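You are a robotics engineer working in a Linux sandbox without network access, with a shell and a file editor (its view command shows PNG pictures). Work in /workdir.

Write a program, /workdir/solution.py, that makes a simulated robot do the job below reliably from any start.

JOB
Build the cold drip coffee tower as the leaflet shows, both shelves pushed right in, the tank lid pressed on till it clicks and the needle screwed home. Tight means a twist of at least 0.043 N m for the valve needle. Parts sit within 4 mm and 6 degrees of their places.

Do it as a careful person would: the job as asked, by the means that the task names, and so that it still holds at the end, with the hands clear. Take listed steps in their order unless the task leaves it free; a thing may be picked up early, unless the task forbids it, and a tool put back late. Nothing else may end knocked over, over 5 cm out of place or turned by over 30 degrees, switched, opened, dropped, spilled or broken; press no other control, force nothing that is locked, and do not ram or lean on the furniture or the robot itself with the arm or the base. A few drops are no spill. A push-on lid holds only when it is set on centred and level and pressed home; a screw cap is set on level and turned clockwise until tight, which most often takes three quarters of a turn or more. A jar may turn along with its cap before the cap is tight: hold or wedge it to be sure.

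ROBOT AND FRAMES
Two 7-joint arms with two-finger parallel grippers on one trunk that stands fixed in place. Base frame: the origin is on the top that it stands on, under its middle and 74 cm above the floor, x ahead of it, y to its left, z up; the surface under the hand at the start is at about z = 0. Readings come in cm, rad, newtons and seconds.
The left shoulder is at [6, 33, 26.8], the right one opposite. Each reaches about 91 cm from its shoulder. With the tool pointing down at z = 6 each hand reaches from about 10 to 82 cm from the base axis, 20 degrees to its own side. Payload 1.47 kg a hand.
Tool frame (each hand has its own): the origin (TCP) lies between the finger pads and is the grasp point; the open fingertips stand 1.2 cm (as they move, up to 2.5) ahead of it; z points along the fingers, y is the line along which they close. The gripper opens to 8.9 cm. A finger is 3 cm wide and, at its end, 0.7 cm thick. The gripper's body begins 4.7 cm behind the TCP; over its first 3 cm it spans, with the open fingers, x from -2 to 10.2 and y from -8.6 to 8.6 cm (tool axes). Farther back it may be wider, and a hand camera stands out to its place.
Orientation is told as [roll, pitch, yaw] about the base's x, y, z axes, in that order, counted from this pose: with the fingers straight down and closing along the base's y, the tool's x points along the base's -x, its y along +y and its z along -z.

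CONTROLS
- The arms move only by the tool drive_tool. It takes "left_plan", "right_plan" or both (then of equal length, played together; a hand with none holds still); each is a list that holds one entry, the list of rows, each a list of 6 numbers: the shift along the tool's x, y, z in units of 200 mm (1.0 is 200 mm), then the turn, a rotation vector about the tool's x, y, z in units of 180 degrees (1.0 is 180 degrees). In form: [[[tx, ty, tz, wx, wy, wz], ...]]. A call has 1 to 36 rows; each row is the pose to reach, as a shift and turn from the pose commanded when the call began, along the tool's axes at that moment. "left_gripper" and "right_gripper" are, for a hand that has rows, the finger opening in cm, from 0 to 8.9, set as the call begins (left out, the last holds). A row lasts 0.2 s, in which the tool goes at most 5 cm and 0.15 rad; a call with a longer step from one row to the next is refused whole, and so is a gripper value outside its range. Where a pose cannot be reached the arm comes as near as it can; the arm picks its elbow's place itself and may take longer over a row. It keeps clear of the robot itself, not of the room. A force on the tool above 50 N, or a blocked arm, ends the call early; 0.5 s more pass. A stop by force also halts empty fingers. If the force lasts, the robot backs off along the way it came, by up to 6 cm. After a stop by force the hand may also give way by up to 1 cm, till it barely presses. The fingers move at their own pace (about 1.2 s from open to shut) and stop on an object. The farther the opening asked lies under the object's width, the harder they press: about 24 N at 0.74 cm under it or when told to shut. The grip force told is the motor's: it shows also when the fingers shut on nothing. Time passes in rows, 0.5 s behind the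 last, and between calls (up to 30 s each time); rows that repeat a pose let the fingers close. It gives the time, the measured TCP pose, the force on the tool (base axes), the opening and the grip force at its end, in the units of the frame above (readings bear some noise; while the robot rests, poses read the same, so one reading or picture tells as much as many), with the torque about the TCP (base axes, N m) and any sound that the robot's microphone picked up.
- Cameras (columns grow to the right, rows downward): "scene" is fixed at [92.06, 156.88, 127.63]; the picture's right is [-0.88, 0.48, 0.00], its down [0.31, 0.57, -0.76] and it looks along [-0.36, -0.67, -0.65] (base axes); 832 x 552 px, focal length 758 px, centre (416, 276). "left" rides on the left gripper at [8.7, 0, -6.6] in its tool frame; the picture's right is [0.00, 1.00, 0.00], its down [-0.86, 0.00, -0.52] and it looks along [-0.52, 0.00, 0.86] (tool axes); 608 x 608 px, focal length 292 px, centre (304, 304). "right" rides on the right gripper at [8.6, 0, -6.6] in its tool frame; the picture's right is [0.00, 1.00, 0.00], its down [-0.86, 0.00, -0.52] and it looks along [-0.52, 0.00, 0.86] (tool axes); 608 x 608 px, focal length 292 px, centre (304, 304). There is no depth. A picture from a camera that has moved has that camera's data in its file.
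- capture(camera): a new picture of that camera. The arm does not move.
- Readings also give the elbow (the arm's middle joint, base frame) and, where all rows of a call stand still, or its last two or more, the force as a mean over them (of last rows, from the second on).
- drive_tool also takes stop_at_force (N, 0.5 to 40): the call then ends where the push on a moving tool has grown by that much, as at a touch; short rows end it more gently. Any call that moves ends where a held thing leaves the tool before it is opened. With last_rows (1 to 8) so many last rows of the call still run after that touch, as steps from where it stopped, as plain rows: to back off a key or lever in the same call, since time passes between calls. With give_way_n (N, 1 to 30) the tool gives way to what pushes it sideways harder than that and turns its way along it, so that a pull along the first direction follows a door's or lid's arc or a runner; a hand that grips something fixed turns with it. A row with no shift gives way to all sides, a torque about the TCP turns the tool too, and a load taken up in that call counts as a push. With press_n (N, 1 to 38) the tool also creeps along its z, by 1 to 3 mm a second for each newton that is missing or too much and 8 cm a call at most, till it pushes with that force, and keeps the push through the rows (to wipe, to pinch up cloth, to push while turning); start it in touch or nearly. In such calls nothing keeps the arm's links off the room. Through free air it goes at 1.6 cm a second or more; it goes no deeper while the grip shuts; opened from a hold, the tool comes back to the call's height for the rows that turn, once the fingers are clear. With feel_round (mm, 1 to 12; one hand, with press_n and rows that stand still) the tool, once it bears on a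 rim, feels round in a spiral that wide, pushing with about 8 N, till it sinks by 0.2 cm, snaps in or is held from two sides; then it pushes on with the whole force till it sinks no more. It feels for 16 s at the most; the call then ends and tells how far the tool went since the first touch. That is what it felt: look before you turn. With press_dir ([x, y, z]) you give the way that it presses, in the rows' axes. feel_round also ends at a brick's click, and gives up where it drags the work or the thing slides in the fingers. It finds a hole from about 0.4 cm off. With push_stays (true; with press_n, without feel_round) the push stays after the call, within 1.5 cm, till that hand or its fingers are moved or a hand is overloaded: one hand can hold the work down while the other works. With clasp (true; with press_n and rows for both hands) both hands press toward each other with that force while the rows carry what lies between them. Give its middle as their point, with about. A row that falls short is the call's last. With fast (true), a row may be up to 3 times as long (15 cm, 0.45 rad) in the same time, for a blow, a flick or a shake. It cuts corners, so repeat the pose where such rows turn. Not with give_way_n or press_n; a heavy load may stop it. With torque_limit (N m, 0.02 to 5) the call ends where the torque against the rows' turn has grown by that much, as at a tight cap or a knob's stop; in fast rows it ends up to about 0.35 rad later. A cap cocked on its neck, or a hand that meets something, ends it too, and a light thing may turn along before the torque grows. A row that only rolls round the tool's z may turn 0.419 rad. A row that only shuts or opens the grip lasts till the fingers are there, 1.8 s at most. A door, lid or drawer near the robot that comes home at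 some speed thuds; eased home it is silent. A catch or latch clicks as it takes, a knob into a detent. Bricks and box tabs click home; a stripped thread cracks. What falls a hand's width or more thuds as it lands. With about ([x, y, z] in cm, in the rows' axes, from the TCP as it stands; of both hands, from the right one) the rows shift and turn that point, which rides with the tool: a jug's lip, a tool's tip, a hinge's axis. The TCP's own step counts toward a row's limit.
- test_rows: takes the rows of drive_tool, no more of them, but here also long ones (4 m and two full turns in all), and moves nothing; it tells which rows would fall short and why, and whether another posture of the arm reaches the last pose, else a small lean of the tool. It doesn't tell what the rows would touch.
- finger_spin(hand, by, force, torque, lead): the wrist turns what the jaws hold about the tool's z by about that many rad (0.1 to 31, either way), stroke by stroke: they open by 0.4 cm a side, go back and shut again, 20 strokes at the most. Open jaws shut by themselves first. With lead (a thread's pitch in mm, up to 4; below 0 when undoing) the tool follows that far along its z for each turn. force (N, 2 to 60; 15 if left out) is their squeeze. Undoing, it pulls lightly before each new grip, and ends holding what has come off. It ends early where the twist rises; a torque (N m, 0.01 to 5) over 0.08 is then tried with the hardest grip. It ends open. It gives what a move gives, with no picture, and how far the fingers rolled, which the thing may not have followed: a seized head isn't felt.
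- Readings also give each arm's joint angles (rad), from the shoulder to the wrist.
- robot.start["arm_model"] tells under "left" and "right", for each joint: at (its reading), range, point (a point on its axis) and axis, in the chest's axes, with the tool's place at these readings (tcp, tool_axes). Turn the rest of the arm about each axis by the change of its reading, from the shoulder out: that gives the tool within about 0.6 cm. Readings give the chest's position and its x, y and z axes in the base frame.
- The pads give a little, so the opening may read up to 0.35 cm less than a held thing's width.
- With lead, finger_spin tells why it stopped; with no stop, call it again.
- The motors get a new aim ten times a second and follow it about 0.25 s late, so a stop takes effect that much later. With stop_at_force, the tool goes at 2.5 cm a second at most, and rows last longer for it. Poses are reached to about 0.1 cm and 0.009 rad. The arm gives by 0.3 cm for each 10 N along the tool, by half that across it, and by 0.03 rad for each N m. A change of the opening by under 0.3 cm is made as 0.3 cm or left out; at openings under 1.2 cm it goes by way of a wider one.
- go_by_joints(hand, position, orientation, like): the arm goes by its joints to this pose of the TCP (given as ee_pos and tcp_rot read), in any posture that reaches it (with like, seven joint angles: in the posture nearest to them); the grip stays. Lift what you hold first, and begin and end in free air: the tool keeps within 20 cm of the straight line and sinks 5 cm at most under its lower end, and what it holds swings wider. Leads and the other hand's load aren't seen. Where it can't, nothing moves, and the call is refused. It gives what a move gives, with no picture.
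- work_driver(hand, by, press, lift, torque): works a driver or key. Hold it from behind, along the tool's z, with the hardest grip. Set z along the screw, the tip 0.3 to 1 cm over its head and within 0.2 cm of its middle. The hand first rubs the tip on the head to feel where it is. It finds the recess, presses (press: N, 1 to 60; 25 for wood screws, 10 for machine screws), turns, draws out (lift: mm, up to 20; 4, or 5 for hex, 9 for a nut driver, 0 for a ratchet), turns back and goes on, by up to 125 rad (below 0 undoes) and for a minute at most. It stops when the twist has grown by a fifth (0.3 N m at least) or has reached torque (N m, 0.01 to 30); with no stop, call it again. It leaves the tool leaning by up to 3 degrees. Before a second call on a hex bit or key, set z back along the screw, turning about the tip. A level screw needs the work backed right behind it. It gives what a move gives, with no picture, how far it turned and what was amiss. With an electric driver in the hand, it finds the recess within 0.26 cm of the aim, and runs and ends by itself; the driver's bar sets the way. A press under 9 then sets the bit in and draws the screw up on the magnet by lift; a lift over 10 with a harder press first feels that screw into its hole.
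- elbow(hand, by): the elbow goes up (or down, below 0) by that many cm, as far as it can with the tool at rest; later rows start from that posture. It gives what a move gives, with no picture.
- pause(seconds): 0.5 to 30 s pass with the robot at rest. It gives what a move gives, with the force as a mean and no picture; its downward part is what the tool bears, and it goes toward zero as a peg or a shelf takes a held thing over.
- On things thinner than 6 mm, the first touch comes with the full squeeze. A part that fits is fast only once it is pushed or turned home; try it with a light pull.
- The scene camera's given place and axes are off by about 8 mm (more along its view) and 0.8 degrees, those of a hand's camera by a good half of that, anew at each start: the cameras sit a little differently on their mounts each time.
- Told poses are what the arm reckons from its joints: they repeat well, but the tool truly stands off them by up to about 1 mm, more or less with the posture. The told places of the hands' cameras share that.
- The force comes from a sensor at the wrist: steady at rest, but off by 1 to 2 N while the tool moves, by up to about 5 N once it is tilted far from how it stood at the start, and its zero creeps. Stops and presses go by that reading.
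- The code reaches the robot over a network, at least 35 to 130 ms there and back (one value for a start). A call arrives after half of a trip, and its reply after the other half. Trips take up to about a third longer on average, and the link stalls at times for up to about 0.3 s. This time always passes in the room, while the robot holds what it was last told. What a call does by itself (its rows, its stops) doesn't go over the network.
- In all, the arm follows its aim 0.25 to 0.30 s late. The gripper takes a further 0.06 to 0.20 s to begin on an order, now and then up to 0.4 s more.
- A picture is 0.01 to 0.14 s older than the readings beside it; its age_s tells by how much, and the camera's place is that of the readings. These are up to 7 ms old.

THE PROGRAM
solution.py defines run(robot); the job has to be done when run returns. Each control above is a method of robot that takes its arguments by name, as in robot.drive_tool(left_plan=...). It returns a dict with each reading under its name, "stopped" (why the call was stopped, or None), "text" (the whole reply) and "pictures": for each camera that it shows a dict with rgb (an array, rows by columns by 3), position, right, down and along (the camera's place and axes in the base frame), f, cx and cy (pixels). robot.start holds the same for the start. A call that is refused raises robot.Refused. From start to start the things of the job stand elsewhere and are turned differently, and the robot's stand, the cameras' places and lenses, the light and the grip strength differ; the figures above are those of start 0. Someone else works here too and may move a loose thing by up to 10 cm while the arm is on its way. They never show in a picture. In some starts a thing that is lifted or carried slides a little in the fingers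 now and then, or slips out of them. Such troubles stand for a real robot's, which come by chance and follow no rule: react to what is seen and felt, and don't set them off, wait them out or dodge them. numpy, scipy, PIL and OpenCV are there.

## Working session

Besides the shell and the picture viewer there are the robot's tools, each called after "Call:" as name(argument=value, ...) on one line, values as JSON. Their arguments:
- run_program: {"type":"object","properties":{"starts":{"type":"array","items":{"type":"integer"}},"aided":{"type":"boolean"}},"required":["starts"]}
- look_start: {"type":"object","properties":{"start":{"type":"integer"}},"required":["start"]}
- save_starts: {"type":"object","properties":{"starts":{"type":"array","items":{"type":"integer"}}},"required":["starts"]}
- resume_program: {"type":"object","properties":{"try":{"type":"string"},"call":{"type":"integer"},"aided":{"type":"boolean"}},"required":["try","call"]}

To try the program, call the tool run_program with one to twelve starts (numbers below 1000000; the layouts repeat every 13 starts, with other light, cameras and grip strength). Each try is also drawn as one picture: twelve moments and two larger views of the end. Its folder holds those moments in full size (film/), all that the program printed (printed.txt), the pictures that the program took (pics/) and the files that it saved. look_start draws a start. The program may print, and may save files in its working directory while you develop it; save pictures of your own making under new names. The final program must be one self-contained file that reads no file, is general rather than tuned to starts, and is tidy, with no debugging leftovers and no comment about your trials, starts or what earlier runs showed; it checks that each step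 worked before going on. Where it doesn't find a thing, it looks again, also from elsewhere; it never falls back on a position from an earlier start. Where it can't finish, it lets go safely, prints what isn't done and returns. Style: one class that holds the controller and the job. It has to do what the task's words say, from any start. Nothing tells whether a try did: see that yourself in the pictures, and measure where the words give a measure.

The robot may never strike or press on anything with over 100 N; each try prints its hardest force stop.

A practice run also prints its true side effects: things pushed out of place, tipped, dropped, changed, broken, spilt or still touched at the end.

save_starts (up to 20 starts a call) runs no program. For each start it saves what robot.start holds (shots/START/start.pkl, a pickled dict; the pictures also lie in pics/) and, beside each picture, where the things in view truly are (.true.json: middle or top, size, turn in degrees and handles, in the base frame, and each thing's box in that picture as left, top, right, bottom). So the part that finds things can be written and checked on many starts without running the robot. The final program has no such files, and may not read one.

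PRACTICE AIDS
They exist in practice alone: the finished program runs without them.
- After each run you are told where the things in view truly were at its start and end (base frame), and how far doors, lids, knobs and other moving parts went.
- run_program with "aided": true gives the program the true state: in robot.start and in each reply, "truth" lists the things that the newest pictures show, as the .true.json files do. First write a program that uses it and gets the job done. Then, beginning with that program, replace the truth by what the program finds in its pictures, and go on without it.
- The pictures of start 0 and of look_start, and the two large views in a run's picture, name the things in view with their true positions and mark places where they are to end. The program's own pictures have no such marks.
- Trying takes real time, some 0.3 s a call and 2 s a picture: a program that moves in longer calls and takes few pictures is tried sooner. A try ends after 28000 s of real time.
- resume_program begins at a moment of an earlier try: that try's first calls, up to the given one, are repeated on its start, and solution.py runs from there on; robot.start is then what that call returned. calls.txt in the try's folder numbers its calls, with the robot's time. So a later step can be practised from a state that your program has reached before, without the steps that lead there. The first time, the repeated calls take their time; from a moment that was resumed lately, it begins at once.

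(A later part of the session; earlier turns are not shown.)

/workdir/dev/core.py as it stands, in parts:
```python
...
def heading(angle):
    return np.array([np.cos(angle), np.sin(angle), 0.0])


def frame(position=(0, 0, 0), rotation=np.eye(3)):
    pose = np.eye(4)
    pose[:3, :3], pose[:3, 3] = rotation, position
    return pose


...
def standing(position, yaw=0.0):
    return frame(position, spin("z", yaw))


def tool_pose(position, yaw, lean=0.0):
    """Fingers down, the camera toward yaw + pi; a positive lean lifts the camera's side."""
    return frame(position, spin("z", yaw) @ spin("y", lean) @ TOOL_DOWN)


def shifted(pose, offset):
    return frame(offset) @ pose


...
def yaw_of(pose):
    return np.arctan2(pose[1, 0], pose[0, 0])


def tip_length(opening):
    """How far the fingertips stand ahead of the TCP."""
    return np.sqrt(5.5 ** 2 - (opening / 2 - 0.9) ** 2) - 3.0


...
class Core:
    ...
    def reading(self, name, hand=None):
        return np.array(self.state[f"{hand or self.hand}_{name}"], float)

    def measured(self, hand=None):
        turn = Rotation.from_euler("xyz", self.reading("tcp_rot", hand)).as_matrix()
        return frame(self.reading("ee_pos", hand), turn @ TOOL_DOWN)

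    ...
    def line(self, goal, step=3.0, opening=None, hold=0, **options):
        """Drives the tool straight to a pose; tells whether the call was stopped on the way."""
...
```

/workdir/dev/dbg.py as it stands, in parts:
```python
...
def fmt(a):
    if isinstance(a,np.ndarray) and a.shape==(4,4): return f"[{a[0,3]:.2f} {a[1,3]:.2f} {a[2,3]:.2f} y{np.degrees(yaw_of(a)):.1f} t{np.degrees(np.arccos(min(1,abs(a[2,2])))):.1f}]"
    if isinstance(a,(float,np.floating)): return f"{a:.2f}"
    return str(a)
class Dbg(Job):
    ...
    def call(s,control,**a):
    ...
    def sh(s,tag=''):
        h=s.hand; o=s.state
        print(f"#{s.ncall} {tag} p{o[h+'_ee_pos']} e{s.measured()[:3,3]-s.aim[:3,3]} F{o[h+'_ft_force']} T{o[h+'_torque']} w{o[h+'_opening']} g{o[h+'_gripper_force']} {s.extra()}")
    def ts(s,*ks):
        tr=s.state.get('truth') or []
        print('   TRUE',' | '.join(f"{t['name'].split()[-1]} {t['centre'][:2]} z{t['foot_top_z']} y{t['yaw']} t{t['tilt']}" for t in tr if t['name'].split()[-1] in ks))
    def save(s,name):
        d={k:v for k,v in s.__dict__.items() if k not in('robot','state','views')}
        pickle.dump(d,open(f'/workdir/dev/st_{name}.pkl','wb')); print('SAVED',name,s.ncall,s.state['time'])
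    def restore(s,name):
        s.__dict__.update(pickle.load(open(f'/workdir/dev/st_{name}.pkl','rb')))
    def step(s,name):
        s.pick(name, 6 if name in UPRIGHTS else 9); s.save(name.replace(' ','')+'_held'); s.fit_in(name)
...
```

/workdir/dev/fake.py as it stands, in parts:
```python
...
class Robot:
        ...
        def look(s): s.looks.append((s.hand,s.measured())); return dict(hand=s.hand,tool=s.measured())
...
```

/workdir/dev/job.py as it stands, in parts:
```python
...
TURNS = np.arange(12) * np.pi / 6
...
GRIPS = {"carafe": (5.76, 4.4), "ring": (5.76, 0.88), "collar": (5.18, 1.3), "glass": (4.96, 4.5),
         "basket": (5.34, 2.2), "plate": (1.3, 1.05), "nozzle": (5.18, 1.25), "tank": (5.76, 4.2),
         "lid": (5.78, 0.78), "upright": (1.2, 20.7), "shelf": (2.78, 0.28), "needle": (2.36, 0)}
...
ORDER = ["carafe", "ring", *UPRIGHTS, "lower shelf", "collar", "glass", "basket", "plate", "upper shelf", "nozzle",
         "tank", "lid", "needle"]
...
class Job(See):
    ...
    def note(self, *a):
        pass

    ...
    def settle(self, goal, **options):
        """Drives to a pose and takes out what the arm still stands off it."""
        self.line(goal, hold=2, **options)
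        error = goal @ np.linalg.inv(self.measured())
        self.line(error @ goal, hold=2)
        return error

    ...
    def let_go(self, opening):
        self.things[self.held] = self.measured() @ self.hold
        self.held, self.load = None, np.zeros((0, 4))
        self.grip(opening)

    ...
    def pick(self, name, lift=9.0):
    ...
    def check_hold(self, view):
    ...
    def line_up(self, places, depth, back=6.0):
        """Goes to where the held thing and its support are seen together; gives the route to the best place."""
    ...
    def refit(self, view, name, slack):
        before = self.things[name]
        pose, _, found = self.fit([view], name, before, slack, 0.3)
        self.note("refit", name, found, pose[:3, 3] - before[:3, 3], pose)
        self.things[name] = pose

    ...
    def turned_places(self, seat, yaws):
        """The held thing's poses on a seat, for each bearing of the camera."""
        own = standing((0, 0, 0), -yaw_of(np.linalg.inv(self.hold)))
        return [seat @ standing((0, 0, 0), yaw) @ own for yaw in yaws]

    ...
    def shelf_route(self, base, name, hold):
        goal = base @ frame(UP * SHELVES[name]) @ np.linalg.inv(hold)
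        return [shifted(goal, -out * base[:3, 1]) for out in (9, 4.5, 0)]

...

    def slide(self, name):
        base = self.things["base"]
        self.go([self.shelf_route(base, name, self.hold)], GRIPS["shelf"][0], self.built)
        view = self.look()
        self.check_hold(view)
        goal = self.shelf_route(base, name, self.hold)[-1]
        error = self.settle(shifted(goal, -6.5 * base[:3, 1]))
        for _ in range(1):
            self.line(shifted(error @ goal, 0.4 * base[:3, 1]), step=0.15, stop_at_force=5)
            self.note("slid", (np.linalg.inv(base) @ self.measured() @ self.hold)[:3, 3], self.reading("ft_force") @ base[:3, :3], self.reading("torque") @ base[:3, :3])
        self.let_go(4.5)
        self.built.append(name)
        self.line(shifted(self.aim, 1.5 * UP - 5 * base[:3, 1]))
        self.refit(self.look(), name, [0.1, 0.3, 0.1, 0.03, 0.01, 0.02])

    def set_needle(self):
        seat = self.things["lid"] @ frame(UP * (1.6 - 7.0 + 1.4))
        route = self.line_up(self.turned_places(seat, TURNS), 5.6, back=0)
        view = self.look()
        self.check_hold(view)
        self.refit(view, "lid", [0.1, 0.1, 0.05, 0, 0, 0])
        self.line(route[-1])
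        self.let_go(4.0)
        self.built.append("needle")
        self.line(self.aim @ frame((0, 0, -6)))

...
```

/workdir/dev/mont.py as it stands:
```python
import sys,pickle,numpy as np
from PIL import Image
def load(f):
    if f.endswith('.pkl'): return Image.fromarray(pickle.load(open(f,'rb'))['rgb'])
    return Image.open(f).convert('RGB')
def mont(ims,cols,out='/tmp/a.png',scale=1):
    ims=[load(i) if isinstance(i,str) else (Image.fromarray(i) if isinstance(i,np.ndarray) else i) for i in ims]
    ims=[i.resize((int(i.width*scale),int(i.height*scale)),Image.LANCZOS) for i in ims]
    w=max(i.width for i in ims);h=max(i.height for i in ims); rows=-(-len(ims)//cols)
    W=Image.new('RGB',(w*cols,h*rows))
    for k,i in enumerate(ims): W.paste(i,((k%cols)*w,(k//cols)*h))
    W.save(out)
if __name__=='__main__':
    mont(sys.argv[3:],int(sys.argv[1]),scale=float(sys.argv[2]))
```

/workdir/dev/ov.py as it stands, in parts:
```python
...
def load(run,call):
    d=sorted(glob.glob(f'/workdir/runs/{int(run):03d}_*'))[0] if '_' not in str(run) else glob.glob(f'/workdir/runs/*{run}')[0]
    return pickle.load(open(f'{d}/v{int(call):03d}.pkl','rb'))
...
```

```bash
cd /workdir; ls runs | tail -15; ls start0/pics; ls shots; cat dev/offline.py; cat runs/023_start10/printed.txt | tail -60
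```

```text
013_start10
014_start15
015_start10
016_start10
017_start10
018_start10
019_start10
020_start10
021_start10
022_start10
023_start10
024_start10
025_start10
026_start10
027_start10
000_left.json
000_left.png
000_right.json
000_right.png
000_scene.json
000_scene.png
0
1
10
1000
11
12
13
14
15
16
17
18
19
2
20
21
22
23
24
25
26
3
32
4
45
5
5004
6
7
8
9
"""Replays saved pictures through the production look()."""
import pickle,glob,time,types
from see import *
from mont import mont
np.set_printoptions(precision=2,suppress=True,linewidth=200)
def bot(st=0,cls=See):
    r=types.SimpleNamespace(start=pickle.load(open(f'/workdir/shots/{st}/start.pkl','rb')),Refused=ValueError); return cls(r)
def replay(s,f):
    p=pickle.load(open(f,'rb')) if isinstance(f,str) else f
    if 'tcp' in p: p['tool']=frame(*p['tcp']); p.setdefault('hand','left')
    h=s.hand=p['hand']; T=p['tool']
    rep={'pictures':{h:p},h+'_ee_pos':T[:3,3],h+'_tcp_rot':Rotation.from_matrix(T[:3,:3]@TOOL_DOWN).as_euler('xyz'),h+'_opening':p['opening']}
    if 'q' in p: rep[h+'_joint angles']=p['q']
    s.robot.capture=lambda camera:rep
    v=s.look(); v['rgb']=p['rgb']; v['truth']=p.get('truth'); return v
def truths(vs):
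    out={}
    for v in vs:
        for t in v['truth'] if isinstance(v,dict) else v:
            L=out.setdefault(t['name'].split()[-1],[])
            T=standing([*t['centre'][:2],t['foot_top_z'][0]],np.radians(t['yaw']))
            if 'shelf' in t['name']: T=T@frame((0,1.6,0))
            if not any(np.linalg.norm(T[:2,3]-U[:2,3])<1 for U in L): L.append(T)
    return out
def draw(s,v,items,size=500,pad=15,crop=True):
    P=[]
    for name,pose in items:
        E=s.visible_edges(v,name,pose)
        if not len(E): continue
        at=s.project(v,apply(pose,E[:,:3])); n=unit(s.project(v,apply(pose,E[:,:3]+.01*E[:,3:]))-at)[:,::-1]*[-1,1]
        o,g=find_edges(v['lab'],at,n,1.5); P.append(np.c_[at,(np.abs(o)<.9)&(g>1.2)])
    P=np.vstack(P) if P else np.array([[0,0,0],[607,607,0.]])
    lo=np.clip(P[:,:2].min(0)-pad,0,607).astype(int) if crop else np.zeros(2,int); hi=np.clip(P[:,:2].max(0)+pad,0,607).astype(int) if crop else np.full(2,608); z=size/max(hi-lo)
    im=cv2.resize(v['rgb'][lo[1]:hi[1],lo[0]:hi[0]],None,fx=z,fy=z,interpolation=cv2.INTER_CUBIC)
    for x,y,g in P: cv2.circle(im,tuple(((np.array([x,y])-lo+.5)*z*16-8).astype(int).tolist()),12,(0,255,0) if g else (255,0,0),-1,cv2.LINE_AA,4)
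    return im
#149 hold tight collar 1.00 [-0.06 -0.01 -0.  ] [ 0.06 -0.    0.02]
#149 refit lower shelf 0.78 [-0.04 -0.04  0.  ] [30.15 25.68 10.62 y-16.7 t0.2]
#153 down 0.7 p[31.23, 25.33, 15.18] e[ 0.01 -0.04  0.03] F[0.3, 0.0, -0.6] T[-0.01, 0.04, 0.02] w4.39 g4.1 
#154 down 0.3 p[31.22, 25.33, 14.77] e[-0.   -0.04  0.02] F[-0.3, 0.0, 0.0] T[-0.02, 0.05, 0.03] w4.45 g3.4 
#155 down 0 p[31.24, 25.32, 14.75] e[ 0.02 -0.05  0.  ] F[0.1, 0.2, 0.1] T[0.01, 0.05, 0.04] w4.45 g3.6 stopped in row 3 (left hand): FORCE's line, as far along as the tool got
#159 refit collar 0.98 [ 0.   -0.    0.02] [30.19 25.65 11.13 y72.9 t0.9]
   TRUE collar [30.2, 25.7] z[10.7, 13.4] y-70.0 t8
#173 hold tight glass 0.83 [-0.01 -0.    0.  ] [0.01 0.   0.  ]
#173 refit collar 1.00 [-0.06  0.03  0.  ] [30.13 25.68 11.13 y72.9 t0.9]
#178 lowered 0 -0.35 [0.5 0.4 1.2] [0.   0.08 0.03]
#182 refit glass 0.96 [ 0.08 -0.05  0.06] [30.25 25.62 11.04 y-76.7 t0.1]
   TRUE glass [30.3, 25.6] z[11.0, 17.1] y54.0 t0
#195 hold tight basket 0.66 [-0.05 -0.01 -0.  ] [-0.03 -0.   -0.  ]
#195 refit glass 0.94 [0.03 0.02 0.  ] [30.28 25.64 11.04 y-76.7 t0.1]
#200 lowered 0 -0.08 [ 0.4  0.  -0.2] [0.04 0.09 0.03]
#204 refit basket 0.94 [-0.   -0.02  0.09] [30.32 25.66 14.15 y-47.0 t0.2]
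   TRUE basket [30.3, 25.7] z[14.1, 18.1] y-177.0 t0
#219 hold tight plate 0.93 [ 0.01 -0.01 -0.  ] [ 0.07  0.   -0.  ]
#219 refit basket 0.91 [-0.04  0.    0.  ] [30.28 25.66 14.15 y-47.0 t0.2]
#224 lowered 0 -0.05 [ 0.3 -0.1  0.1] [-0.01  0.05  0.03]
#228 refit plate 0.96 [-0.01 -0.03  0.08] [30.38 25.62 17.58 y-136.4 t0.4]
   TRUE plate [30.4, 25.6] z[17.5, 19.8] y-87.0 t0
#239 hold tight upper shelf 0.89 [-0.03 -0.01 -0.  ] [ 0.04 -0.01  0.19]
#242 slid [ 0.   -1.84 22.4 ] [ 0.74 -0.72  1.7 ] [0.09 0.13 0.05]
#245 refit upper shelf 0.51 [ 0.03 -0.07 -0.05] [29.64 23.79 22.36 y-16.5 t2.6]
   TRUE shelf [29.0, 21.7] z[21.5, 23.5] y-17.0 t6 | shelf [29.7, 24.0] z[10.6, 11.6] y-17.0 t0
#260 hold tight nozzle 0.72 [-0.01 -0.    0.  ] [ 0.15 -0.   -0.  ]
#260 refit upper shelf 0.34 [0.13 0.05 0.  ] [29.77 23.84 22.36 y-16.5 t2.6]
#265 lowered 0 0.99 [ 0.3  0.1 -2.5] [-0.03  0.04  0.02]
#268 lowered 1 0.99 [ 0.3  0.4 -2.5] [-0.06  0.06  0.01]
#271 lowered 2 0.99 [ 0.3  0.1 -2.2] [-0.01  0.07  0.05]
#274 lowered 3 1.00 [ 0.3 -0.2 -2.3] [0.02 0.05 0.03]
#277 lowered 4 0.98 [ 0.3  0.2 -2.3] [0.   0.04 0.04]
Traceback (most recent call last):
  File "solution.py", line 16, in run
    for n in ORDER[5:13]: s.step(n)
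                          ~~~~~~^^^
  File "/workdir/dev/dbg.py", line 42, in step
    s.pick(name, 6 if name in UPRIGHTS else 9); s.save(name.replace(' ','')+'_held'); s.fit_in(name)
                                                                                      ~~~~~~~~^^^^^^
  File "/workdir/dev/dbg.py", line 44, in fit_in
    (s.stack if name in SEATS else s.plant if name in UPRIGHTS else s.slide if name in SHELVES else lambda n:s.set_needle())(name)
    ~~~~~~~~~~~~~~~~~~~~~~~~~~~~~~~~~~~~~~~~~~~~~~~~~~~~~~~~~~~~~~~~~~~~~~~~~~~~~~~~~~~~~~~~~~~~~~~~~~~~~~~~~~~~~~~~~~~~~~~~^^^^^^
  File "/workdir/dev/job.py", line 245, in stack
    self.lower(goal, depth)
    ~~~~~~~~~~^^^^^^^^^^^^^
  File "solution.py", line 9, in lower
    if s.held!='collar': return Dbg.lower(s,goal,depth)
                                ~~~~~~~~~^^^^^^^^^^^^^^
  File "/workdir/dev/job.py", line 224, in lower
    raise Trouble("it does not go in")
core.Trouble: it does not go in
```

View /workdir/start0/pics/000_scene.png

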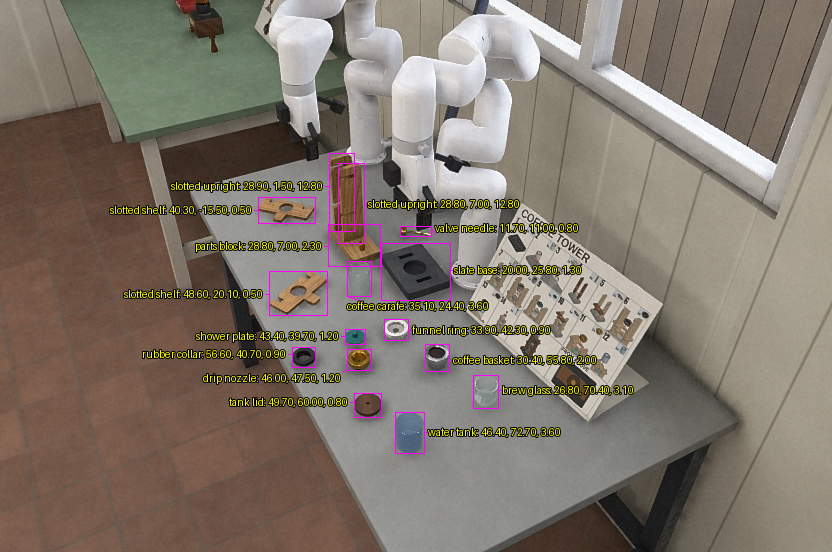

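```bash
cd /workdir; cp dev/st_plate.pkl dev/st_plate023.pkl; python3 - <<'E'
import re
s=open('dev/job.py').read()
a=s.index("    def slide(self, name):"); b=s.index("    def set_needle(self):")
s=s[:a]+'''    def slide(self, name):
        base = self.things["base"]
        inward = base[:3, 1]
        self.go([self.shelf_route(base, name, self.hold)], GRIPS["shelf"][0], self.built)
        self.check_hold(self.look())
        goal = self.shelf_route(base, name, self.hold)[-1]
        self.line(shifted(goal, -6.6 * inward))
        self.line(shifted(goal, -4.3 * inward), step=0.3, stop_at_force=4)
        error = self.settle(shifted(goal, -4.3 * inward))
        for rise in (0, 0.08, -0.08, 0.16, -0.16):
            self.line(shifted(error @ goal, rise * UP + 0.25 * inward), step=0.12, stop_at_force=4)
            short = (goal[:3, 3] - self.measured()[:3, 3]) @ inward
            self.note("slid", rise, (np.linalg.inv(base) @ self.measured() @ self.hold)[:3, 3], self.reading("ft_force") @ base[:3, :3], self.reading("torque") @ base[:3, :3])
            if short < 0.25:
                break
            self.line(shifted(self.aim, -0.8 * inward), step=0.2)
        self.let_go(4.5)
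        self.built.append(name)
        self.line(shifted(self.aim, 1.5 * UP - 5 * inward))
        self.refit(self.look(), name, [0.1, 0.3, 0.1, 0.03, 0.01, 0.02])

'''+s[b:]
open('dev/job.py','w').write(s)
E
cat > solution.py <<'E'
import sys
sys.path.insert(0,'/workdir/dev')
from dbg import *
def run(robot):
    s=Dbg(robot); s.restore('plate023'); s.aims['left']=s.measured(); s.ncall=228; s.quiet=('hold loose','search')
    for n in ORDER[9:13]: s.step(n)
E
```

```text
(no output)
```

Call:
resume_program(try="023_start10", call=228, aided=true)

```text
start 10: the program ran to its end; ended at 535 s after 88 calls; force stops 0; side effects: none; picture: runs/028_start10/film.png
truly, at the start (base frame, cm): slate base middle [30.2, 25.6, 1.3], turned 163.0 degrees; slotted upright middle [20.9, -2.8, 12.8], turned 71.0 degrees; slotted shelf middle [54.2, 7.5, 0.5], turned 108.0 degrees; slotted upright middle [22.7, 2.4, 12.8], turned 71.0 degrees; slotted shelf middle [39.8, -11.2, 0.5], turned -159.0 degrees; coffee carafe middle [36.0, 41.5, 3.6], turned 146.0 degrees; funnel ring middle [40.8, 6.1, 0.9], turned 56.0 degrees; rubber collar middle [56.2, 24.7, 0.9], turned -144.0 degrees; brew glass middle [25.3, 56.2, 3.1], turned 130.0 degrees; coffee basket middle [49.8, 39.8, 2.0], turned -130.0 degrees; shower plate middle [27.0, 66.9, 1.2], turned 50.0 degrees; drip nozzle middle [41.1, 52.1, 1.2], turned 157.0 degrees; water tank middle [36.3, 64.3, 3.6], turned 109.0 degrees; tank lid middle [53.2, 55.4, 0.8], turned 116.0 degrees; valve needle middle [44.1, 24.5, 0.8], turned -35.0 degrees; parts block middle [22.7, 2.4, 2.3], turned 71.0 degrees
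truly, at the end (base frame, cm): slate base middle [30.2, 25.6, 1.3], turned 163.0 degrees; slotted upright middle [25.2, 27.1, 13.2], turned -17.0 degrees; slotted shelf middle [29.8, 24.1, 22.7], turned -17.0 degrees; slotted upright middle [35.2, 24.1, 13.2], turned -17.0 degrees; slotted shelf middle [29.8, 24.1, 11.1], turned -17.0 degrees; coffee carafe middle [30.3, 25.6, 4.4], turned 99.0 degrees; rubber collar middle [30.2, 25.6, 11.7], turned -70.0 degrees; brew glass middle [30.2, 25.6, 14.0], turned 54.0 degrees; coffee basket middle [30.3, 25.6, 16.1], turned -177.0 degrees; drip nozzle middle [30.3, 25.7, 23.2], turned 170.0 degrees; water tank middle [30.4, 25.7, 26.8], turned 92.0 degrees; tank lid middle [30.4, 25.7, 30.7], turned 99.0 degrees; valve needle middle [44.1, 24.5, 0.8], turned -35.0 degrees; parts block middle [22.7, 2.4, 2.3], turned 71.0 degrees
#231 locate upper shelf 0.97 [52.67 6.96 0.00 y108.3 t0.0]
#234 locate upper shelf 0.90 [52.63 6.98 0.00 y108.1 t0.0]
#235 grip upper shelf 2.79
SAVED uppershelf_held 237 412.4
#239 hold tight upper shelf 0.91 [ 0.01 -0.01 -0.  ] [ 0.01 -0.04  0.05]
#244 slid 0 [ 0.01 -2.46 22.21] [ 0.26  0.18 -2.3 ] [-0.15 -0.    0.03]
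#246 slid 0.08 [ 0.09  0.13 22.22] [ 0.53 -0.36 -1.2 ] [-0.04  0.07  0.04]
#249 refit upper shelf 0.96 [-0.01 -0.07 -0.02] [30.24 25.66 22.20 y-16.8 t0.3]
   TRUE shelf [29.7, 24.1] z[22.2, 23.2] y-17.0 t0 | shelf [29.8, 24.1] z[10.6, 11.6] y-17.0 t0
SAVED uppershelf 249 435.8
#253 locate nozzle 0.77 [41.06 52.07 0.00 y0.0 t0.0]
#256 locate nozzle 0.59 [41.05 52.10 0.00 y0.0 t0.0]
#257 grip nozzle 5.17
SAVED nozzle_held 259 452.0
#263 hold tight nozzle 0.70 [-0.   -0.01  0.  ] [0.04 0.   0.  ]
#263 refit upper shelf 0.95 [-0.05  0.01  0.  ] [30.19 25.66 22.20 y-16.8 t0.3]
#268 lowered 0 0.05 [ 0.5  0.4 -2.7] [-0.06  0.07  0.03]
#272 refit nozzle 0.77 [ 0.04 -0.   -0.1 ] [30.29 25.69 22.00 y13.3 t0.7]
   TRUE nozzle [30.3, 25.7] z[22.1, 24.4] y170.0 t0
SAVED nozzle 272 469.4
#276 locate tank 0.92 [36.30 64.26 0.00 y0.0 t0.0]
#279 locate tank 0.80 [36.30 64.23 0.00 y0.0 t0.0]
#280 grip tank 5.81
SAVED tank_held 282 484.8
#285 hold tight tank 0.87 [-0.03 -0.    0.  ] [-0.2  0.  -0. ]
#285 refit nozzle 0.80 [-0.01 -0.    0.  ] [30.28 25.68 22.00 y13.3 t0.7]
#290 lowered 0 0.11 [0.3 0.2 0.2] [-0.01  0.08  0.02]
#294 refit tank 0.86 [0.08 0.1  0.04] [30.38 25.73 23.35 y-17.2 t0.6]
   TRUE tank [30.3, 25.7] z[23.3, 30.4] y92.0 t0
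SAVED tank 294 501.7
#298 locate lid 0.93 [53.22 55.41 0.00 y0.0 t0.0]
#301 locate lid 0.81 [53.23 55.42 0.00 y0.0 t0.0]
#302 grip lid 5.64
SAVED lid_held 304 518.4
#307 hold tight lid 0.80 [-0.01 -0.01  0.  ] [ 0.05 -0.01 -0.  ]
#307 refit tank 0.84 [ 0.01 -0.03  0.  ] [30.39 25.70 23.35 y-17.2 t0.6]
#312 lowered 0 0.19 [0.5 0.4 0.4] [-0.05  0.08  0.03]
#316 refit lid 0.87 [0.   0.01 0.02] [30.42 25.67 29.96 y-16.8 t0.4]
   TRUE lid [30.4, 25.7] z[29.9, 31.5] y99.0 t0
SAVED lid 316 534.4
```

```bash
cd /workdir; cp dev/st_lid.pkl dev/st_lid028.pkl; cat > solution.py <<'E'
import sys
sys.path.insert(0,'/workdir/dev')
from dbg import *
def run(robot):
    s=Dbg(robot); s.restore('lid028'); s.aims['left']=s.measured(); s.ncall=316; s.quiet=('search',)
    top=s.things['lid'][:3,3]+UP*1.6
    touch=tool_pose(top+UP*tip_length(0),yaw_of(s.aim)+np.pi)
    s.line(shifted(touch,UP*3),opening=0); s.line(shifted(touch,UP*.6),hold=3); s.sh('above')
    s.line(shifted(touch,-UP*.6),step=.1,stop_at_force=3); s.sh('touch')
    for f in (8,16,24,32,38):
        o=s.call('drive_tool',left_plan=[[[0]*6]*4],press_n=f); s.sh(f'press {f}'); print({k:v for k,v in o.items() if not k.startswith(('left','right','chest','text','pictures','truth'))})
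        if 'click' in o['text']: break
    print(o['text'][-400:])
    s.aims['left']=s.measured()
    s.line(shifted(touch,UP*4)); s.line(shifted(s.aim,-6*heading(yaw_of(s.aim))))
    s.refit(s.look(),'lid',[.3,.3,.3,.05,.05,0]); s.ts('lid','tank'); s.save('pressed')
    s.pick('needle'); s.save('needle_held'); s.check_hold(s.look()); s.ts('needle')
E
```

```text
(no output)
```

Call:
resume_program(try="028_start10", call=316, aided=true)

```text
start 10: the program ran to its end; ended at 570 s after 24 calls; force stops 0; side effects: tower needle is still touched; picture: runs/029_start10/film.png
truly, at the start (base frame, cm): slate base middle [30.2, 25.6, 1.3], turned 163.0 degrees; slotted upright middle [20.9, -2.8, 12.8], turned 71.0 degrees; slotted shelf middle [54.2, 7.5, 0.5], turned 108.0 degrees; slotted upright middle [22.7, 2.4, 12.8], turned 71.0 degrees; slotted shelf middle [39.8, -11.2, 0.5], turned -159.0 degrees; coffee carafe middle [36.0, 41.5, 3.6], turned 146.0 degrees; funnel ring middle [40.8, 6.1, 0.9], turned 56.0 degrees; rubber collar middle [56.2, 24.7, 0.9], turned -144.0 degrees; brew glass middle [25.3, 56.2, 3.1], turned 130.0 degrees; coffee basket middle [49.8, 39.8, 2.0], turned -130.0 degrees; shower plate middle [27.0, 66.9, 1.2], turned 50.0 degrees; drip nozzle middle [41.1, 52.1, 1.2], turned 157.0 degrees; water tank middle [36.3, 64.3, 3.6], turned 109.0 degrees; tank lid middle [53.2, 55.4, 0.8], turned 116.0 degrees; valve needle middle [44.1, 24.5, 0.8], turned -35.0 degrees; parts block middle [22.7, 2.4, 2.3], turned 71.0 degrees
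truly, at the end (base frame, cm): slate base middle [30.2, 25.6, 1.3], turned 163.0 degrees; slotted upright middle [25.2, 27.1, 13.2], turned -17.0 degrees; slotted shelf middle [29.8, 24.1, 22.7], turned -17.0 degrees; slotted upright middle [35.2, 24.1, 13.2], turned -17.0 degrees; slotted shelf middle [29.8, 24.1, 11.1], turned -17.0 degrees; coffee carafe middle [30.3, 25.6, 4.4], turned 99.0 degrees; funnel ring middle [30.3, 25.6, 8.2], turned 69.0 degrees; rubber collar middle [30.2, 25.6, 11.7], turned -70.0 degrees; brew glass middle [30.2, 25.6, 14.0], turned 54.0 degrees; coffee basket middle [30.3, 25.6, 16.1], turned -177.0 degrees; drip nozzle middle [30.4, 25.7, 23.2], turned 170.0 degrees; water tank middle [30.4, 25.7, 26.8], turned 92.0 degrees; tank lid middle [30.4, 25.7, 30.6], turned 99.0 degrees; valve needle middle [44.1, 24.6, 9.8], turned -35.0 degrees; parts block middle [22.7, 2.4, 2.3], turned 71.0 degrees
#318 above p[30.42, 25.67, 34.56] e[ 0.   -0.   -0.03] F[0.4, 0.0, -0.3] T[0.0, 0.04, 0.03] w0.0 g21.0 
#319 touch p[30.43, 25.66, 33.96] e[ 0.01 -0.01  0.  ] F[0.5, 0.0, 0.4] T[-0.01, 0.08, 0.02] w0.0 g20.5 stopped in row 10 (left hand): FORCE's line, as far along as the tool go
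#320 press 8 p[30.54, 25.65, 33.94] e[ 0.12 -0.02 -0.02] F[0.3, 0.3, 8.5] T[-0.01, 0.17, 0.04] w0.0 g20.6 
{'stopped': None, 'time': 541.6}
#321 press 16 p[30.6, 25.64, 33.83] e[ 0.18 -0.03 -0.13] F[-0.4, 0.4, 15.1] T[-0.04, 0.14, 0.03] w0.0 g20.3 heard: snap
{'stopped': None, 'time': 543.1, 'heard': 'snap'}
#322 press 24 p[30.68, 25.61, 33.82] e[ 0.26 -0.06 -0.14] F[-0.6, 0.4, 25.0] T[0.0, 0.21, 0.03] w0.0 g20.7 
{'stopped': None, 'time': 544.5}
#323 press 32 p[30.76, 25.57, 33.82] e[ 0.34 -0.1  -0.14] F[-1.1, 0.3, 33.2] T[0.0, 0.19, 0.04] w0.0 g20.7 
{'stopped': None, 'time': 546.0}
#324 press 38 p[30.79, 25.57, 33.82] e[ 0.37 -0.1  -0.14] F[-1.2, 0.2, 38.4] T[0.0, 0.2, 0.04] w0.0 g20.9 
{'stopped': None, 'time': 547.4}
ght_mean force: [-0.09, 0.11, 0.1]
right_torque: [-0.01, -0.04, 0.01]
right_opening: 8.87
right_gripper_force: 0.1
right_joint angles: [-0.922, -0.656, 0.185, 2.046, 0.115, 1.74, -1.014]
right_elbow: [-1.6, -21.39, 53.18]
left joints allow a turn about the tool's z of: [6.283, -3.142]
chest position: [-0.02, -0.02, 26.8]
chest axes: [[1.0, 0.0, 0.0004], [0.0, 1.0, 0.0003], [-0.0004, -0.0003, 1.0]]
#327 refit lid 0.85 [-0.03  0.01 -0.13] [30.38 25.69 29.83 y-16.8 t0.7]
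   TRUE tank [30.4, 25.7] z[23.3, 30.4] y92.0 t0 | lid [30.4, 25.7] z[29.8, 31.4] y99.0 t0
SAVED pressed 327 549.5
GO from [ 0.27 -0.23  0.04  2.03  0.23  1.47  0.56] plan [-0.24 -0.03  0.25  2.39  0.47  0.8  -1.82] got [-0.02 -0.03  0.03  2.39  0.46  0.8  -1.81] None
#333 locate needle 0.74 [44.10 20.26 0.21 y-90.6 t81.9]
#336 locate needle 0.84 [44.06 20.31 0.21 y-90.8 t81.9]
#337 grip needle 2.35
SAVED needle_held 339 570.2
#340 hold loose needle 0.76 [-0.11  0.01  0.08] [-0.01  0.98 -0.07]
#340 hold tight needle 0.82 [-0.02  0.01  0.  ] [-0.01  0.73 -0.05]
   TRUE needle [44.1, 24.6] z[7.8, 11.8] y-35.0 t82
```

```bash
cd /workdir; cp dev/st_needle_held.pkl dev/st_needle_held029.pkl; python3 dev/ov.py 29 336:needle 340:needle 340 
```

```text
(no output)
```

View /tmp/a.png

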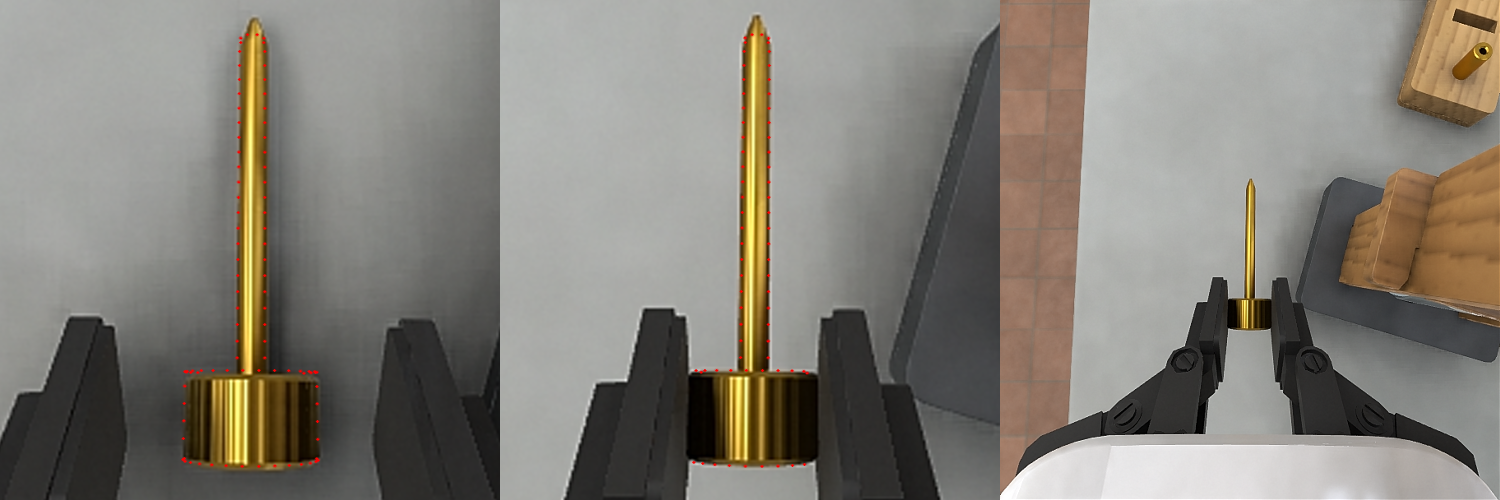

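```bash
cd /workdir; cat > solution.py <<'E'
import sys
sys.path.insert(0,'/workdir/dev')
from dbg import *
def run(robot):
    s=Dbg(robot); s.restore('needle_held029'); s.aims['left']=s.measured(); s.ncall=339; s.quiet=('search',)
    def tr(): s.call('capture',camera='left'); s.ts('needle','lid')
    seat=s.things['lid']@frame(UP*1.6); seat=standing(seat[:3,3])
    route=s.line_up(s.turned_places(shifted(seat,-5.6*UP),TURNS),5.6,back=0)
    print(fmt(s.aim),s.reading('joint angles'))
    v=s.look(); s.check_hold(v); s.refit(v,'lid',[.1,.1,.05,0,0,0]); s.ts('needle','lid'); print(fmt(s.measured()@s.hold))
    goal=shifted(route[-1],s.things['lid'][:3,3]-4*UP-(route[-1]@s.hold)[:3,3])
    e=s.settle(shifted(goal,UP*6)); tr()
    for z in (5,4,2.5,1,0):
        st=s.line(shifted(e@goal,UP*z),step=.2,stop_at_force=3); s.sh(f'z {z}')
        if st: break
    tr(); s.let_go(4); tr(); s.line(s.aim@frame((0,0,-5))); tr(); s.built.append('needle'); s.save('needle_in')
E
```

```text
(no output)
```

Call:
resume_program(try="029_start10", call=339, aided=true)

```text
start 10: the program ran to its end; ended at 593 s after 16 calls; force stops 0; side effects: none; picture: runs/030_start10/film.png
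truly, at the start (base frame, cm): slate base middle [30.2, 25.6, 1.3], turned 163.0 degrees; slotted upright middle [20.9, -2.8, 12.8], turned 71.0 degrees; slotted shelf middle [54.2, 7.5, 0.5], turned 108.0 degrees; slotted upright middle [22.7, 2.4, 12.8], turned 71.0 degrees; slotted shelf middle [39.8, -11.2, 0.5], turned -159.0 degrees; coffee carafe middle [36.0, 41.5, 3.6], turned 146.0 degrees; funnel ring middle [40.8, 6.1, 0.9], turned 56.0 degrees; rubber collar middle [56.2, 24.7, 0.9], turned -144.0 degrees; brew glass middle [25.3, 56.2, 3.1], turned 130.0 degrees; coffee basket middle [49.8, 39.8, 2.0], turned -130.0 degrees; shower plate middle [27.0, 66.9, 1.2], turned 50.0 degrees; drip nozzle middle [41.1, 52.1, 1.2], turned 157.0 degrees; water tank middle [36.3, 64.3, 3.6], turned 109.0 degrees; tank lid middle [53.2, 55.4, 0.8], turned 116.0 degrees; valve needle middle [44.1, 24.5, 0.8], turned -35.0 degrees; parts block middle [22.7, 2.4, 2.3], turned 71.0 degrees
truly, at the end (base frame, cm): slate base middle [30.2, 25.6, 1.3], turned 163.0 degrees; slotted upright middle [25.2, 27.1, 13.2], turned -17.0 degrees; slotted shelf middle [29.8, 24.1, 22.7], turned -17.0 degrees; slotted upright middle [35.2, 24.1, 13.2], turned -17.0 degrees; slotted shelf middle [29.8, 24.1, 11.1], turned -17.0 degrees; coffee carafe middle [30.3, 25.6, 4.4], turned 99.0 degrees; rubber collar middle [30.2, 25.6, 11.7], turned -70.0 degrees; brew glass middle [30.2, 25.6, 14.0], turned 54.0 degrees; coffee basket middle [30.3, 25.6, 16.1], turned -177.0 degrees; drip nozzle middle [30.4, 25.7, 23.2], turned 170.0 degrees; water tank middle [30.4, 25.7, 26.8], turned 92.0 degrees; tank lid middle [30.4, 25.7, 30.6], turned 99.0 degrees; valve needle middle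 [30.4, 25.7, 29.2], turned 11.0 degrees
[32.09 25.67 43.10 y-0.0 t46.0] [0.03 0.   0.12 1.51 0.16 2.41 0.22]
#342 hold loose needle 0.96 [-0.07  0.    0.04] [-0.03  0.91  0.02]
#342 hold tight needle 0.96 [-0.02  0.    0.  ] [-0.03  0.77  0.02]
#342 refit lid 0.69 [ 0.06  0.   -0.01] [30.45 25.69 29.82 y-16.8 t0.7]
   TRUE lid [30.4, 25.7] z[29.8, 31.4] y99.0 t0 | needle [30.4, 25.7] z[34.4, 42.9] y12.0 t0
[30.58 25.69 34.44 y0.2 t1.0]
   TRUE lid [30.4, 25.7] z[29.8, 31.4] y99.0 t0 | needle [30.4, 25.7] z[31.8, 40.3] y11.0 t0
#346 z 5 p[32.14, 25.67, 39.56] e[0.03 0.02 0.01] F[-0.1, 1.3, -1.5] T[-0.15, 0.03, 0.22] w2.35 g28.2 
#347 z 4 p[32.15, 25.66, 38.55] e[ 0.04  0.01 -0.  ] F[0.4, 1.3, -1.5] T[-0.13, 0.08, 0.21] w2.35 g27.9 
#348 z 2.5 p[32.13, 25.67, 37.07] e[0.02 0.02 0.02] F[0.2, 1.4, -1.4] T[-0.15, 0.04, 0.23] w2.35 g28.0 
#349 z 1 p[32.12, 25.68, 35.53] e[ 0.01  0.03 -0.02] F[0.2, 1.2, -1.2] T[-0.13, 0.03, 0.21] w2.35 g27.8 
#350 z 0 p[32.11, 25.66, 34.56] e[0.   0.01 0.01] F[0.4, 1.1, -1.4] T[-0.13, 0.06, 0.21] w2.35 g27.8 
   TRUE lid [30.4, 25.7] z[29.8, 31.4] y99.0 t0 | needle [30.4, 25.7] z[25.8, 34.4] y11.0 t0
   TRUE lid [30.4, 25.7] z[29.8, 31.4] y99.0 t0 | needle [30.4, 25.7] z[25.0, 33.5] y11.0 t0
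   TRUE lid [30.4, 25.7] z[29.8, 31.4] y99.0 t0 | needle [30.4, 25.7] z[25.0, 33.5] y11.0 t0
SAVED needle_in 355 593.4
```

```bash
cd /workdir; cp dev/st_needle_in.pkl dev/st_needle_in030.pkl; cat > solution.py <<'E'
import sys
sys.path.insert(0,'/workdir/dev')
from dbg import *
def run(robot):
    s=Dbg(robot); s.restore('needle_in030'); s.aims['left']=s.measured(); s.ncall=355; s.quiet=('search',)
    def tr(): s.call('capture',camera='left'); s.ts('needle','lid','tank','nozzle')
    top=s.things['lid'][:3,3]+UP*1.6
    s.things['needle']=standing(top-6.4*UP)
    G=[tool_pose(top+UP*(.8+tip_length(2.4)),y) for y in TURNS]
    i=s.go([[shifted(g,UP*4),g] for g in G],4,['needle','lid','tank'])
    v=s.look(); s.refit(v,'needle',[.1,.1,.3,0,0,0]); s.refit(v,'lid',[.1,.1,.05,0,0,0])
    g=tool_pose(s.things['needle'][:3,3]*[1,1,0]+UP*G[0][2,3],TURNS[i])
    s.line(shifted(g,UP*1.5)); s.line(g,step=.3,stop_at_force=4,hold=2); s.sh('at'); tr(); s.save('at_needle')
    for k in range(5):
        o=s.call('finger_spin',hand='left',by=3.14,force=15,torque=.06,lead=2); s.sh('spin'); tr()
E
```

```text
(no output)
```

Call:
resume_program(try="030_start10", call=355, aided=true)

```text
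start 10: the program ran to its end; ended at 681 s after 15 calls; force stops 0; side effects: none; picture: runs/031_start10/film.png
truly, at the start (base frame, cm): slate base middle [30.2, 25.6, 1.3], turned 163.0 degrees; slotted upright middle [20.9, -2.8, 12.8], turned 71.0 degrees; slotted shelf middle [54.2, 7.5, 0.5], turned 108.0 degrees; slotted upright middle [22.7, 2.4, 12.8], turned 71.0 degrees; slotted shelf middle [39.8, -11.2, 0.5], turned -159.0 degrees; coffee carafe middle [36.0, 41.5, 3.6], turned 146.0 degrees; funnel ring middle [40.8, 6.1, 0.9], turned 56.0 degrees; rubber collar middle [56.2, 24.7, 0.9], turned -144.0 degrees; brew glass middle [25.3, 56.2, 3.1], turned 130.0 degrees; coffee basket middle [49.8, 39.8, 2.0], turned -130.0 degrees; shower plate middle [27.0, 66.9, 1.2], turned 50.0 degrees; drip nozzle middle [41.1, 52.1, 1.2], turned 157.0 degrees; water tank middle [36.3, 64.3, 3.6], turned 109.0 degrees; tank lid middle [53.2, 55.4, 0.8], turned 116.0 degrees; valve needle middle [44.1, 24.5, 0.8], turned -35.0 degrees; parts block middle [22.7, 2.4, 2.3], turned 71.0 degrees
truly, at the end (base frame, cm): slate base middle [30.2, 25.6, 1.3], turned 163.0 degrees; slotted upright middle [25.3, 27.1, 13.2], turned -17.0 degrees; slotted shelf middle [29.8, 24.1, 22.7], turned -17.0 degrees; slotted upright middle [35.2, 24.2, 13.2], turned -17.0 degrees; slotted shelf middle [29.8, 24.1, 11.1], turned -17.0 degrees; coffee carafe middle [30.3, 25.6, 4.4], turned 99.0 degrees; rubber collar middle [30.2, 25.6, 11.7], turned -70.0 degrees; brew glass middle [30.3, 25.6, 14.0], turned 54.0 degrees; coffee basket middle [30.3, 25.6, 16.1], turned -177.0 degrees; drip nozzle middle [30.4, 25.7, 23.2], turned 170.0 degrees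; water tank middle [30.3, 25.8, 26.8], turned 33.0 degrees; tank lid middle [30.3, 25.8, 30.6], turned 40.0 degrees; valve needle middle [30.3, 25.8, 29.0], turned -168.0 degrees; parts block middle [22.7, 2.4, 2.3], turned 71.0 degrees
#357 refit needle 0.69 [-0.    0.01 -0.08] [30.45 25.70 24.94 y0.0 t0.0]
#357 refit lid 0.86 [-0.03  0.01 -0.  ] [30.42 25.70 29.82 y-16.8 t0.7]
#359 at p[30.46, 25.74, 34.69] e[ 0.01  0.04 -0.02] F[0.7, 0.1, 0.1] T[-0.02, 0.09, 0.03] w3.94 g0.1 
   TRUE nozzle [30.4, 25.7] z[22.1, 24.4] y170.0 t0 | tank [30.4, 25.7] z[23.3, 30.4] y92.0 t0 | lid [30.4, 25.7] z[29.8, 31.4] y99.0 t0 | needle [30.4, 25.7] z[25.0, 33.5] y11.0 t0
SAVED at_needle 360 599.1
#361 spin p[30.44, 25.86, 34.7] e[-0.01  0.16 -0.01] F[0.4, 0.1, -0.5] T[-0.02, 0.06, 0.03] w3.57 g0.2 the left upper arm leant on something, up to 38 N / hardest press of base, trunk or arm so far: 38 N / fingers rolled: 3.142 / strokes: 2
   TRUE nozzle [30.4, 25.7] z[22.1, 24.4] y170.0 t0 | tank [30.4, 25.8] z[23.3, 30.4] y90.0 t0 | lid [30.4, 25.8] z[29.8, 31.4] y97.0 t0 | needle [30.4, 25.8] z[24.9, 33.4] y-168.0 t0
#363 spin p[30.36, 25.83, 34.67] e[-0.09  0.13 -0.04] F[0.3, -0.1, -0.4] T[0.02, 0.04, 0.03] w3.57 g0.0 the left upper arm leant on something, up to 10 N / hardest press of base, trunk or arm so far: 38 N / fingers rolled: 3.142 / strokes: 3
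   TRUE nozzle [30.4, 25.7] z[22.1, 24.4] y170.0 t0 | tank [30.3, 25.7] z[23.3, 30.4] y81.0 t0 | lid [30.3, 25.7] z[29.8, 31.4] y88.0 t0 | needle [30.3, 25.7] z[24.9, 33.4] y12.0 t0
#365 spin p[30.4, 25.84, 34.63] e[-0.05  0.14 -0.08] F[0.4, 0.1, -0.4] T[-0.02, 0.06, 0.02] w3.57 g0.1 hardest press of base, trunk or arm so far: 38 N / fingers rolled: 3.142 / strokes: 3
   TRUE nozzle [30.3, 25.7] z[22.1, 24.4] y170.0 t0 | tank [30.3, 25.8] z[23.3, 30.4] y74.0 t0 | lid [30.3, 25.8] z[29.8, 31.4] y81.0 t0 | needle [30.3, 25.8] z[24.8, 33.3] y-168.0 t0
#367 spin p[30.42, 25.8, 34.57] e[-0.03  0.1  -0.14] F[0.5, 0.0, -0.5] T[-0.01, 0.07, 0.03] w3.57 g0.0 hardest press of base, trunk or arm so far: 38 N / fingers rolled: 3.142 / strokes: 3
   TRUE nozzle [30.3, 25.7] z[22.1, 24.4] y170.0 t0 | tank [30.3, 25.8] z[23.3, 30.4] y50.0 t0 | lid [30.3, 25.8] z[29.8, 31.4] y57.0 t0 | needle [30.3, 25.8] z[24.8, 33.3] y12.0 t0
#369 spin p[30.33, 25.85, 34.52] e[-0.12  0.15 -0.19] F[0.5, 0.3, -0.3] T[-0.03, 0.07, 0.02] w3.57 g0.0 hardest press of base, trunk or arm so far: 38 N / fingers rolled: 3.142 / strokes: 3
   TRUE nozzle [30.4, 25.7] z[22.1, 24.4] y170.0 t0 | tank [30.3, 25.8] z[23.3, 30.4] y33.0 t0 | lid [30.3, 25.8] z[29.8, 31.4] y40.0 t0 | needle [30.3, 25.8] z[24.7, 33.2] y-168.0 t0
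```

```bash
cd /workdir; ls runs/031_start10 runs/031_start10/film; tail -16 runs/031_start10/calls.txt | cut -c1-260; python3 - <<'E'
import pickle,numpy as np
np.set_printoptions(precision=2,suppress=True)
for c in (357,360,362,364,366,368,370):
    p=pickle.load(open(f'/workdir/runs/031_start10/v{c}.pkl','rb')); print(c,p['q'],np.degrees(np.arctan2(p['tool'][1,0],p['tool'][0,0])).round())
E
```

```text
runs/031_start10:
calls.txt
film
film.png
pics
printed.txt
solution.py
v357.pkl
v360.pkl
v362.pkl
v364.pkl
v366.pkl
v368.pkl
v370.pkl

runs/031_start10/film:
00_569s.png
01_569s.png
02_599s.png
03_599s.png
04_599s.png
05_644s.png
06_644s.png
07_681s.png
08_681s.png
09_681s.png
10_681s.png
11_681s.png
355 593.4 s capture
356 595.6 s go_by_joints
357 595.7 s capture
358 597.1 s drive_tool
359 599.1 s drive_tool
360 599.2 s capture
361 608.4 s finger_spin
362 608.5 s capture
363 626.7 s finger_spin
364 626.8 s capture
365 644.3 s finger_spin
366 644.4 s capture
367 662.6 s finger_spin
368 662.6 s capture
369 680.8 s finger_spin
370 680.9 s capture
357 [ 0.59 -0.74 -0.17  2.19 -0.12  1.68  0.45] 0.0
360 [ 0.58 -0.78 -0.18  2.33 -0.12  1.58  0.45] -0.0
362 [ 1.21 -0.95 -0.51  2.3  -0.41  1.71 -2.3 ] -180.0
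364 [ 1.5  -1.11 -0.6   2.28 -0.55  1.84 -2.1 ] 180.0
366 [ 1.5  -1.11 -0.6   2.29 -0.55  1.84 -2.1 ] -180.0
368 [ 1.5  -1.12 -0.59  2.29 -0.56  1.83 -2.09] -180.0
370 [ 1.5  -1.12 -0.59  2.29 -0.56  1.83 -2.09] -180.0
```

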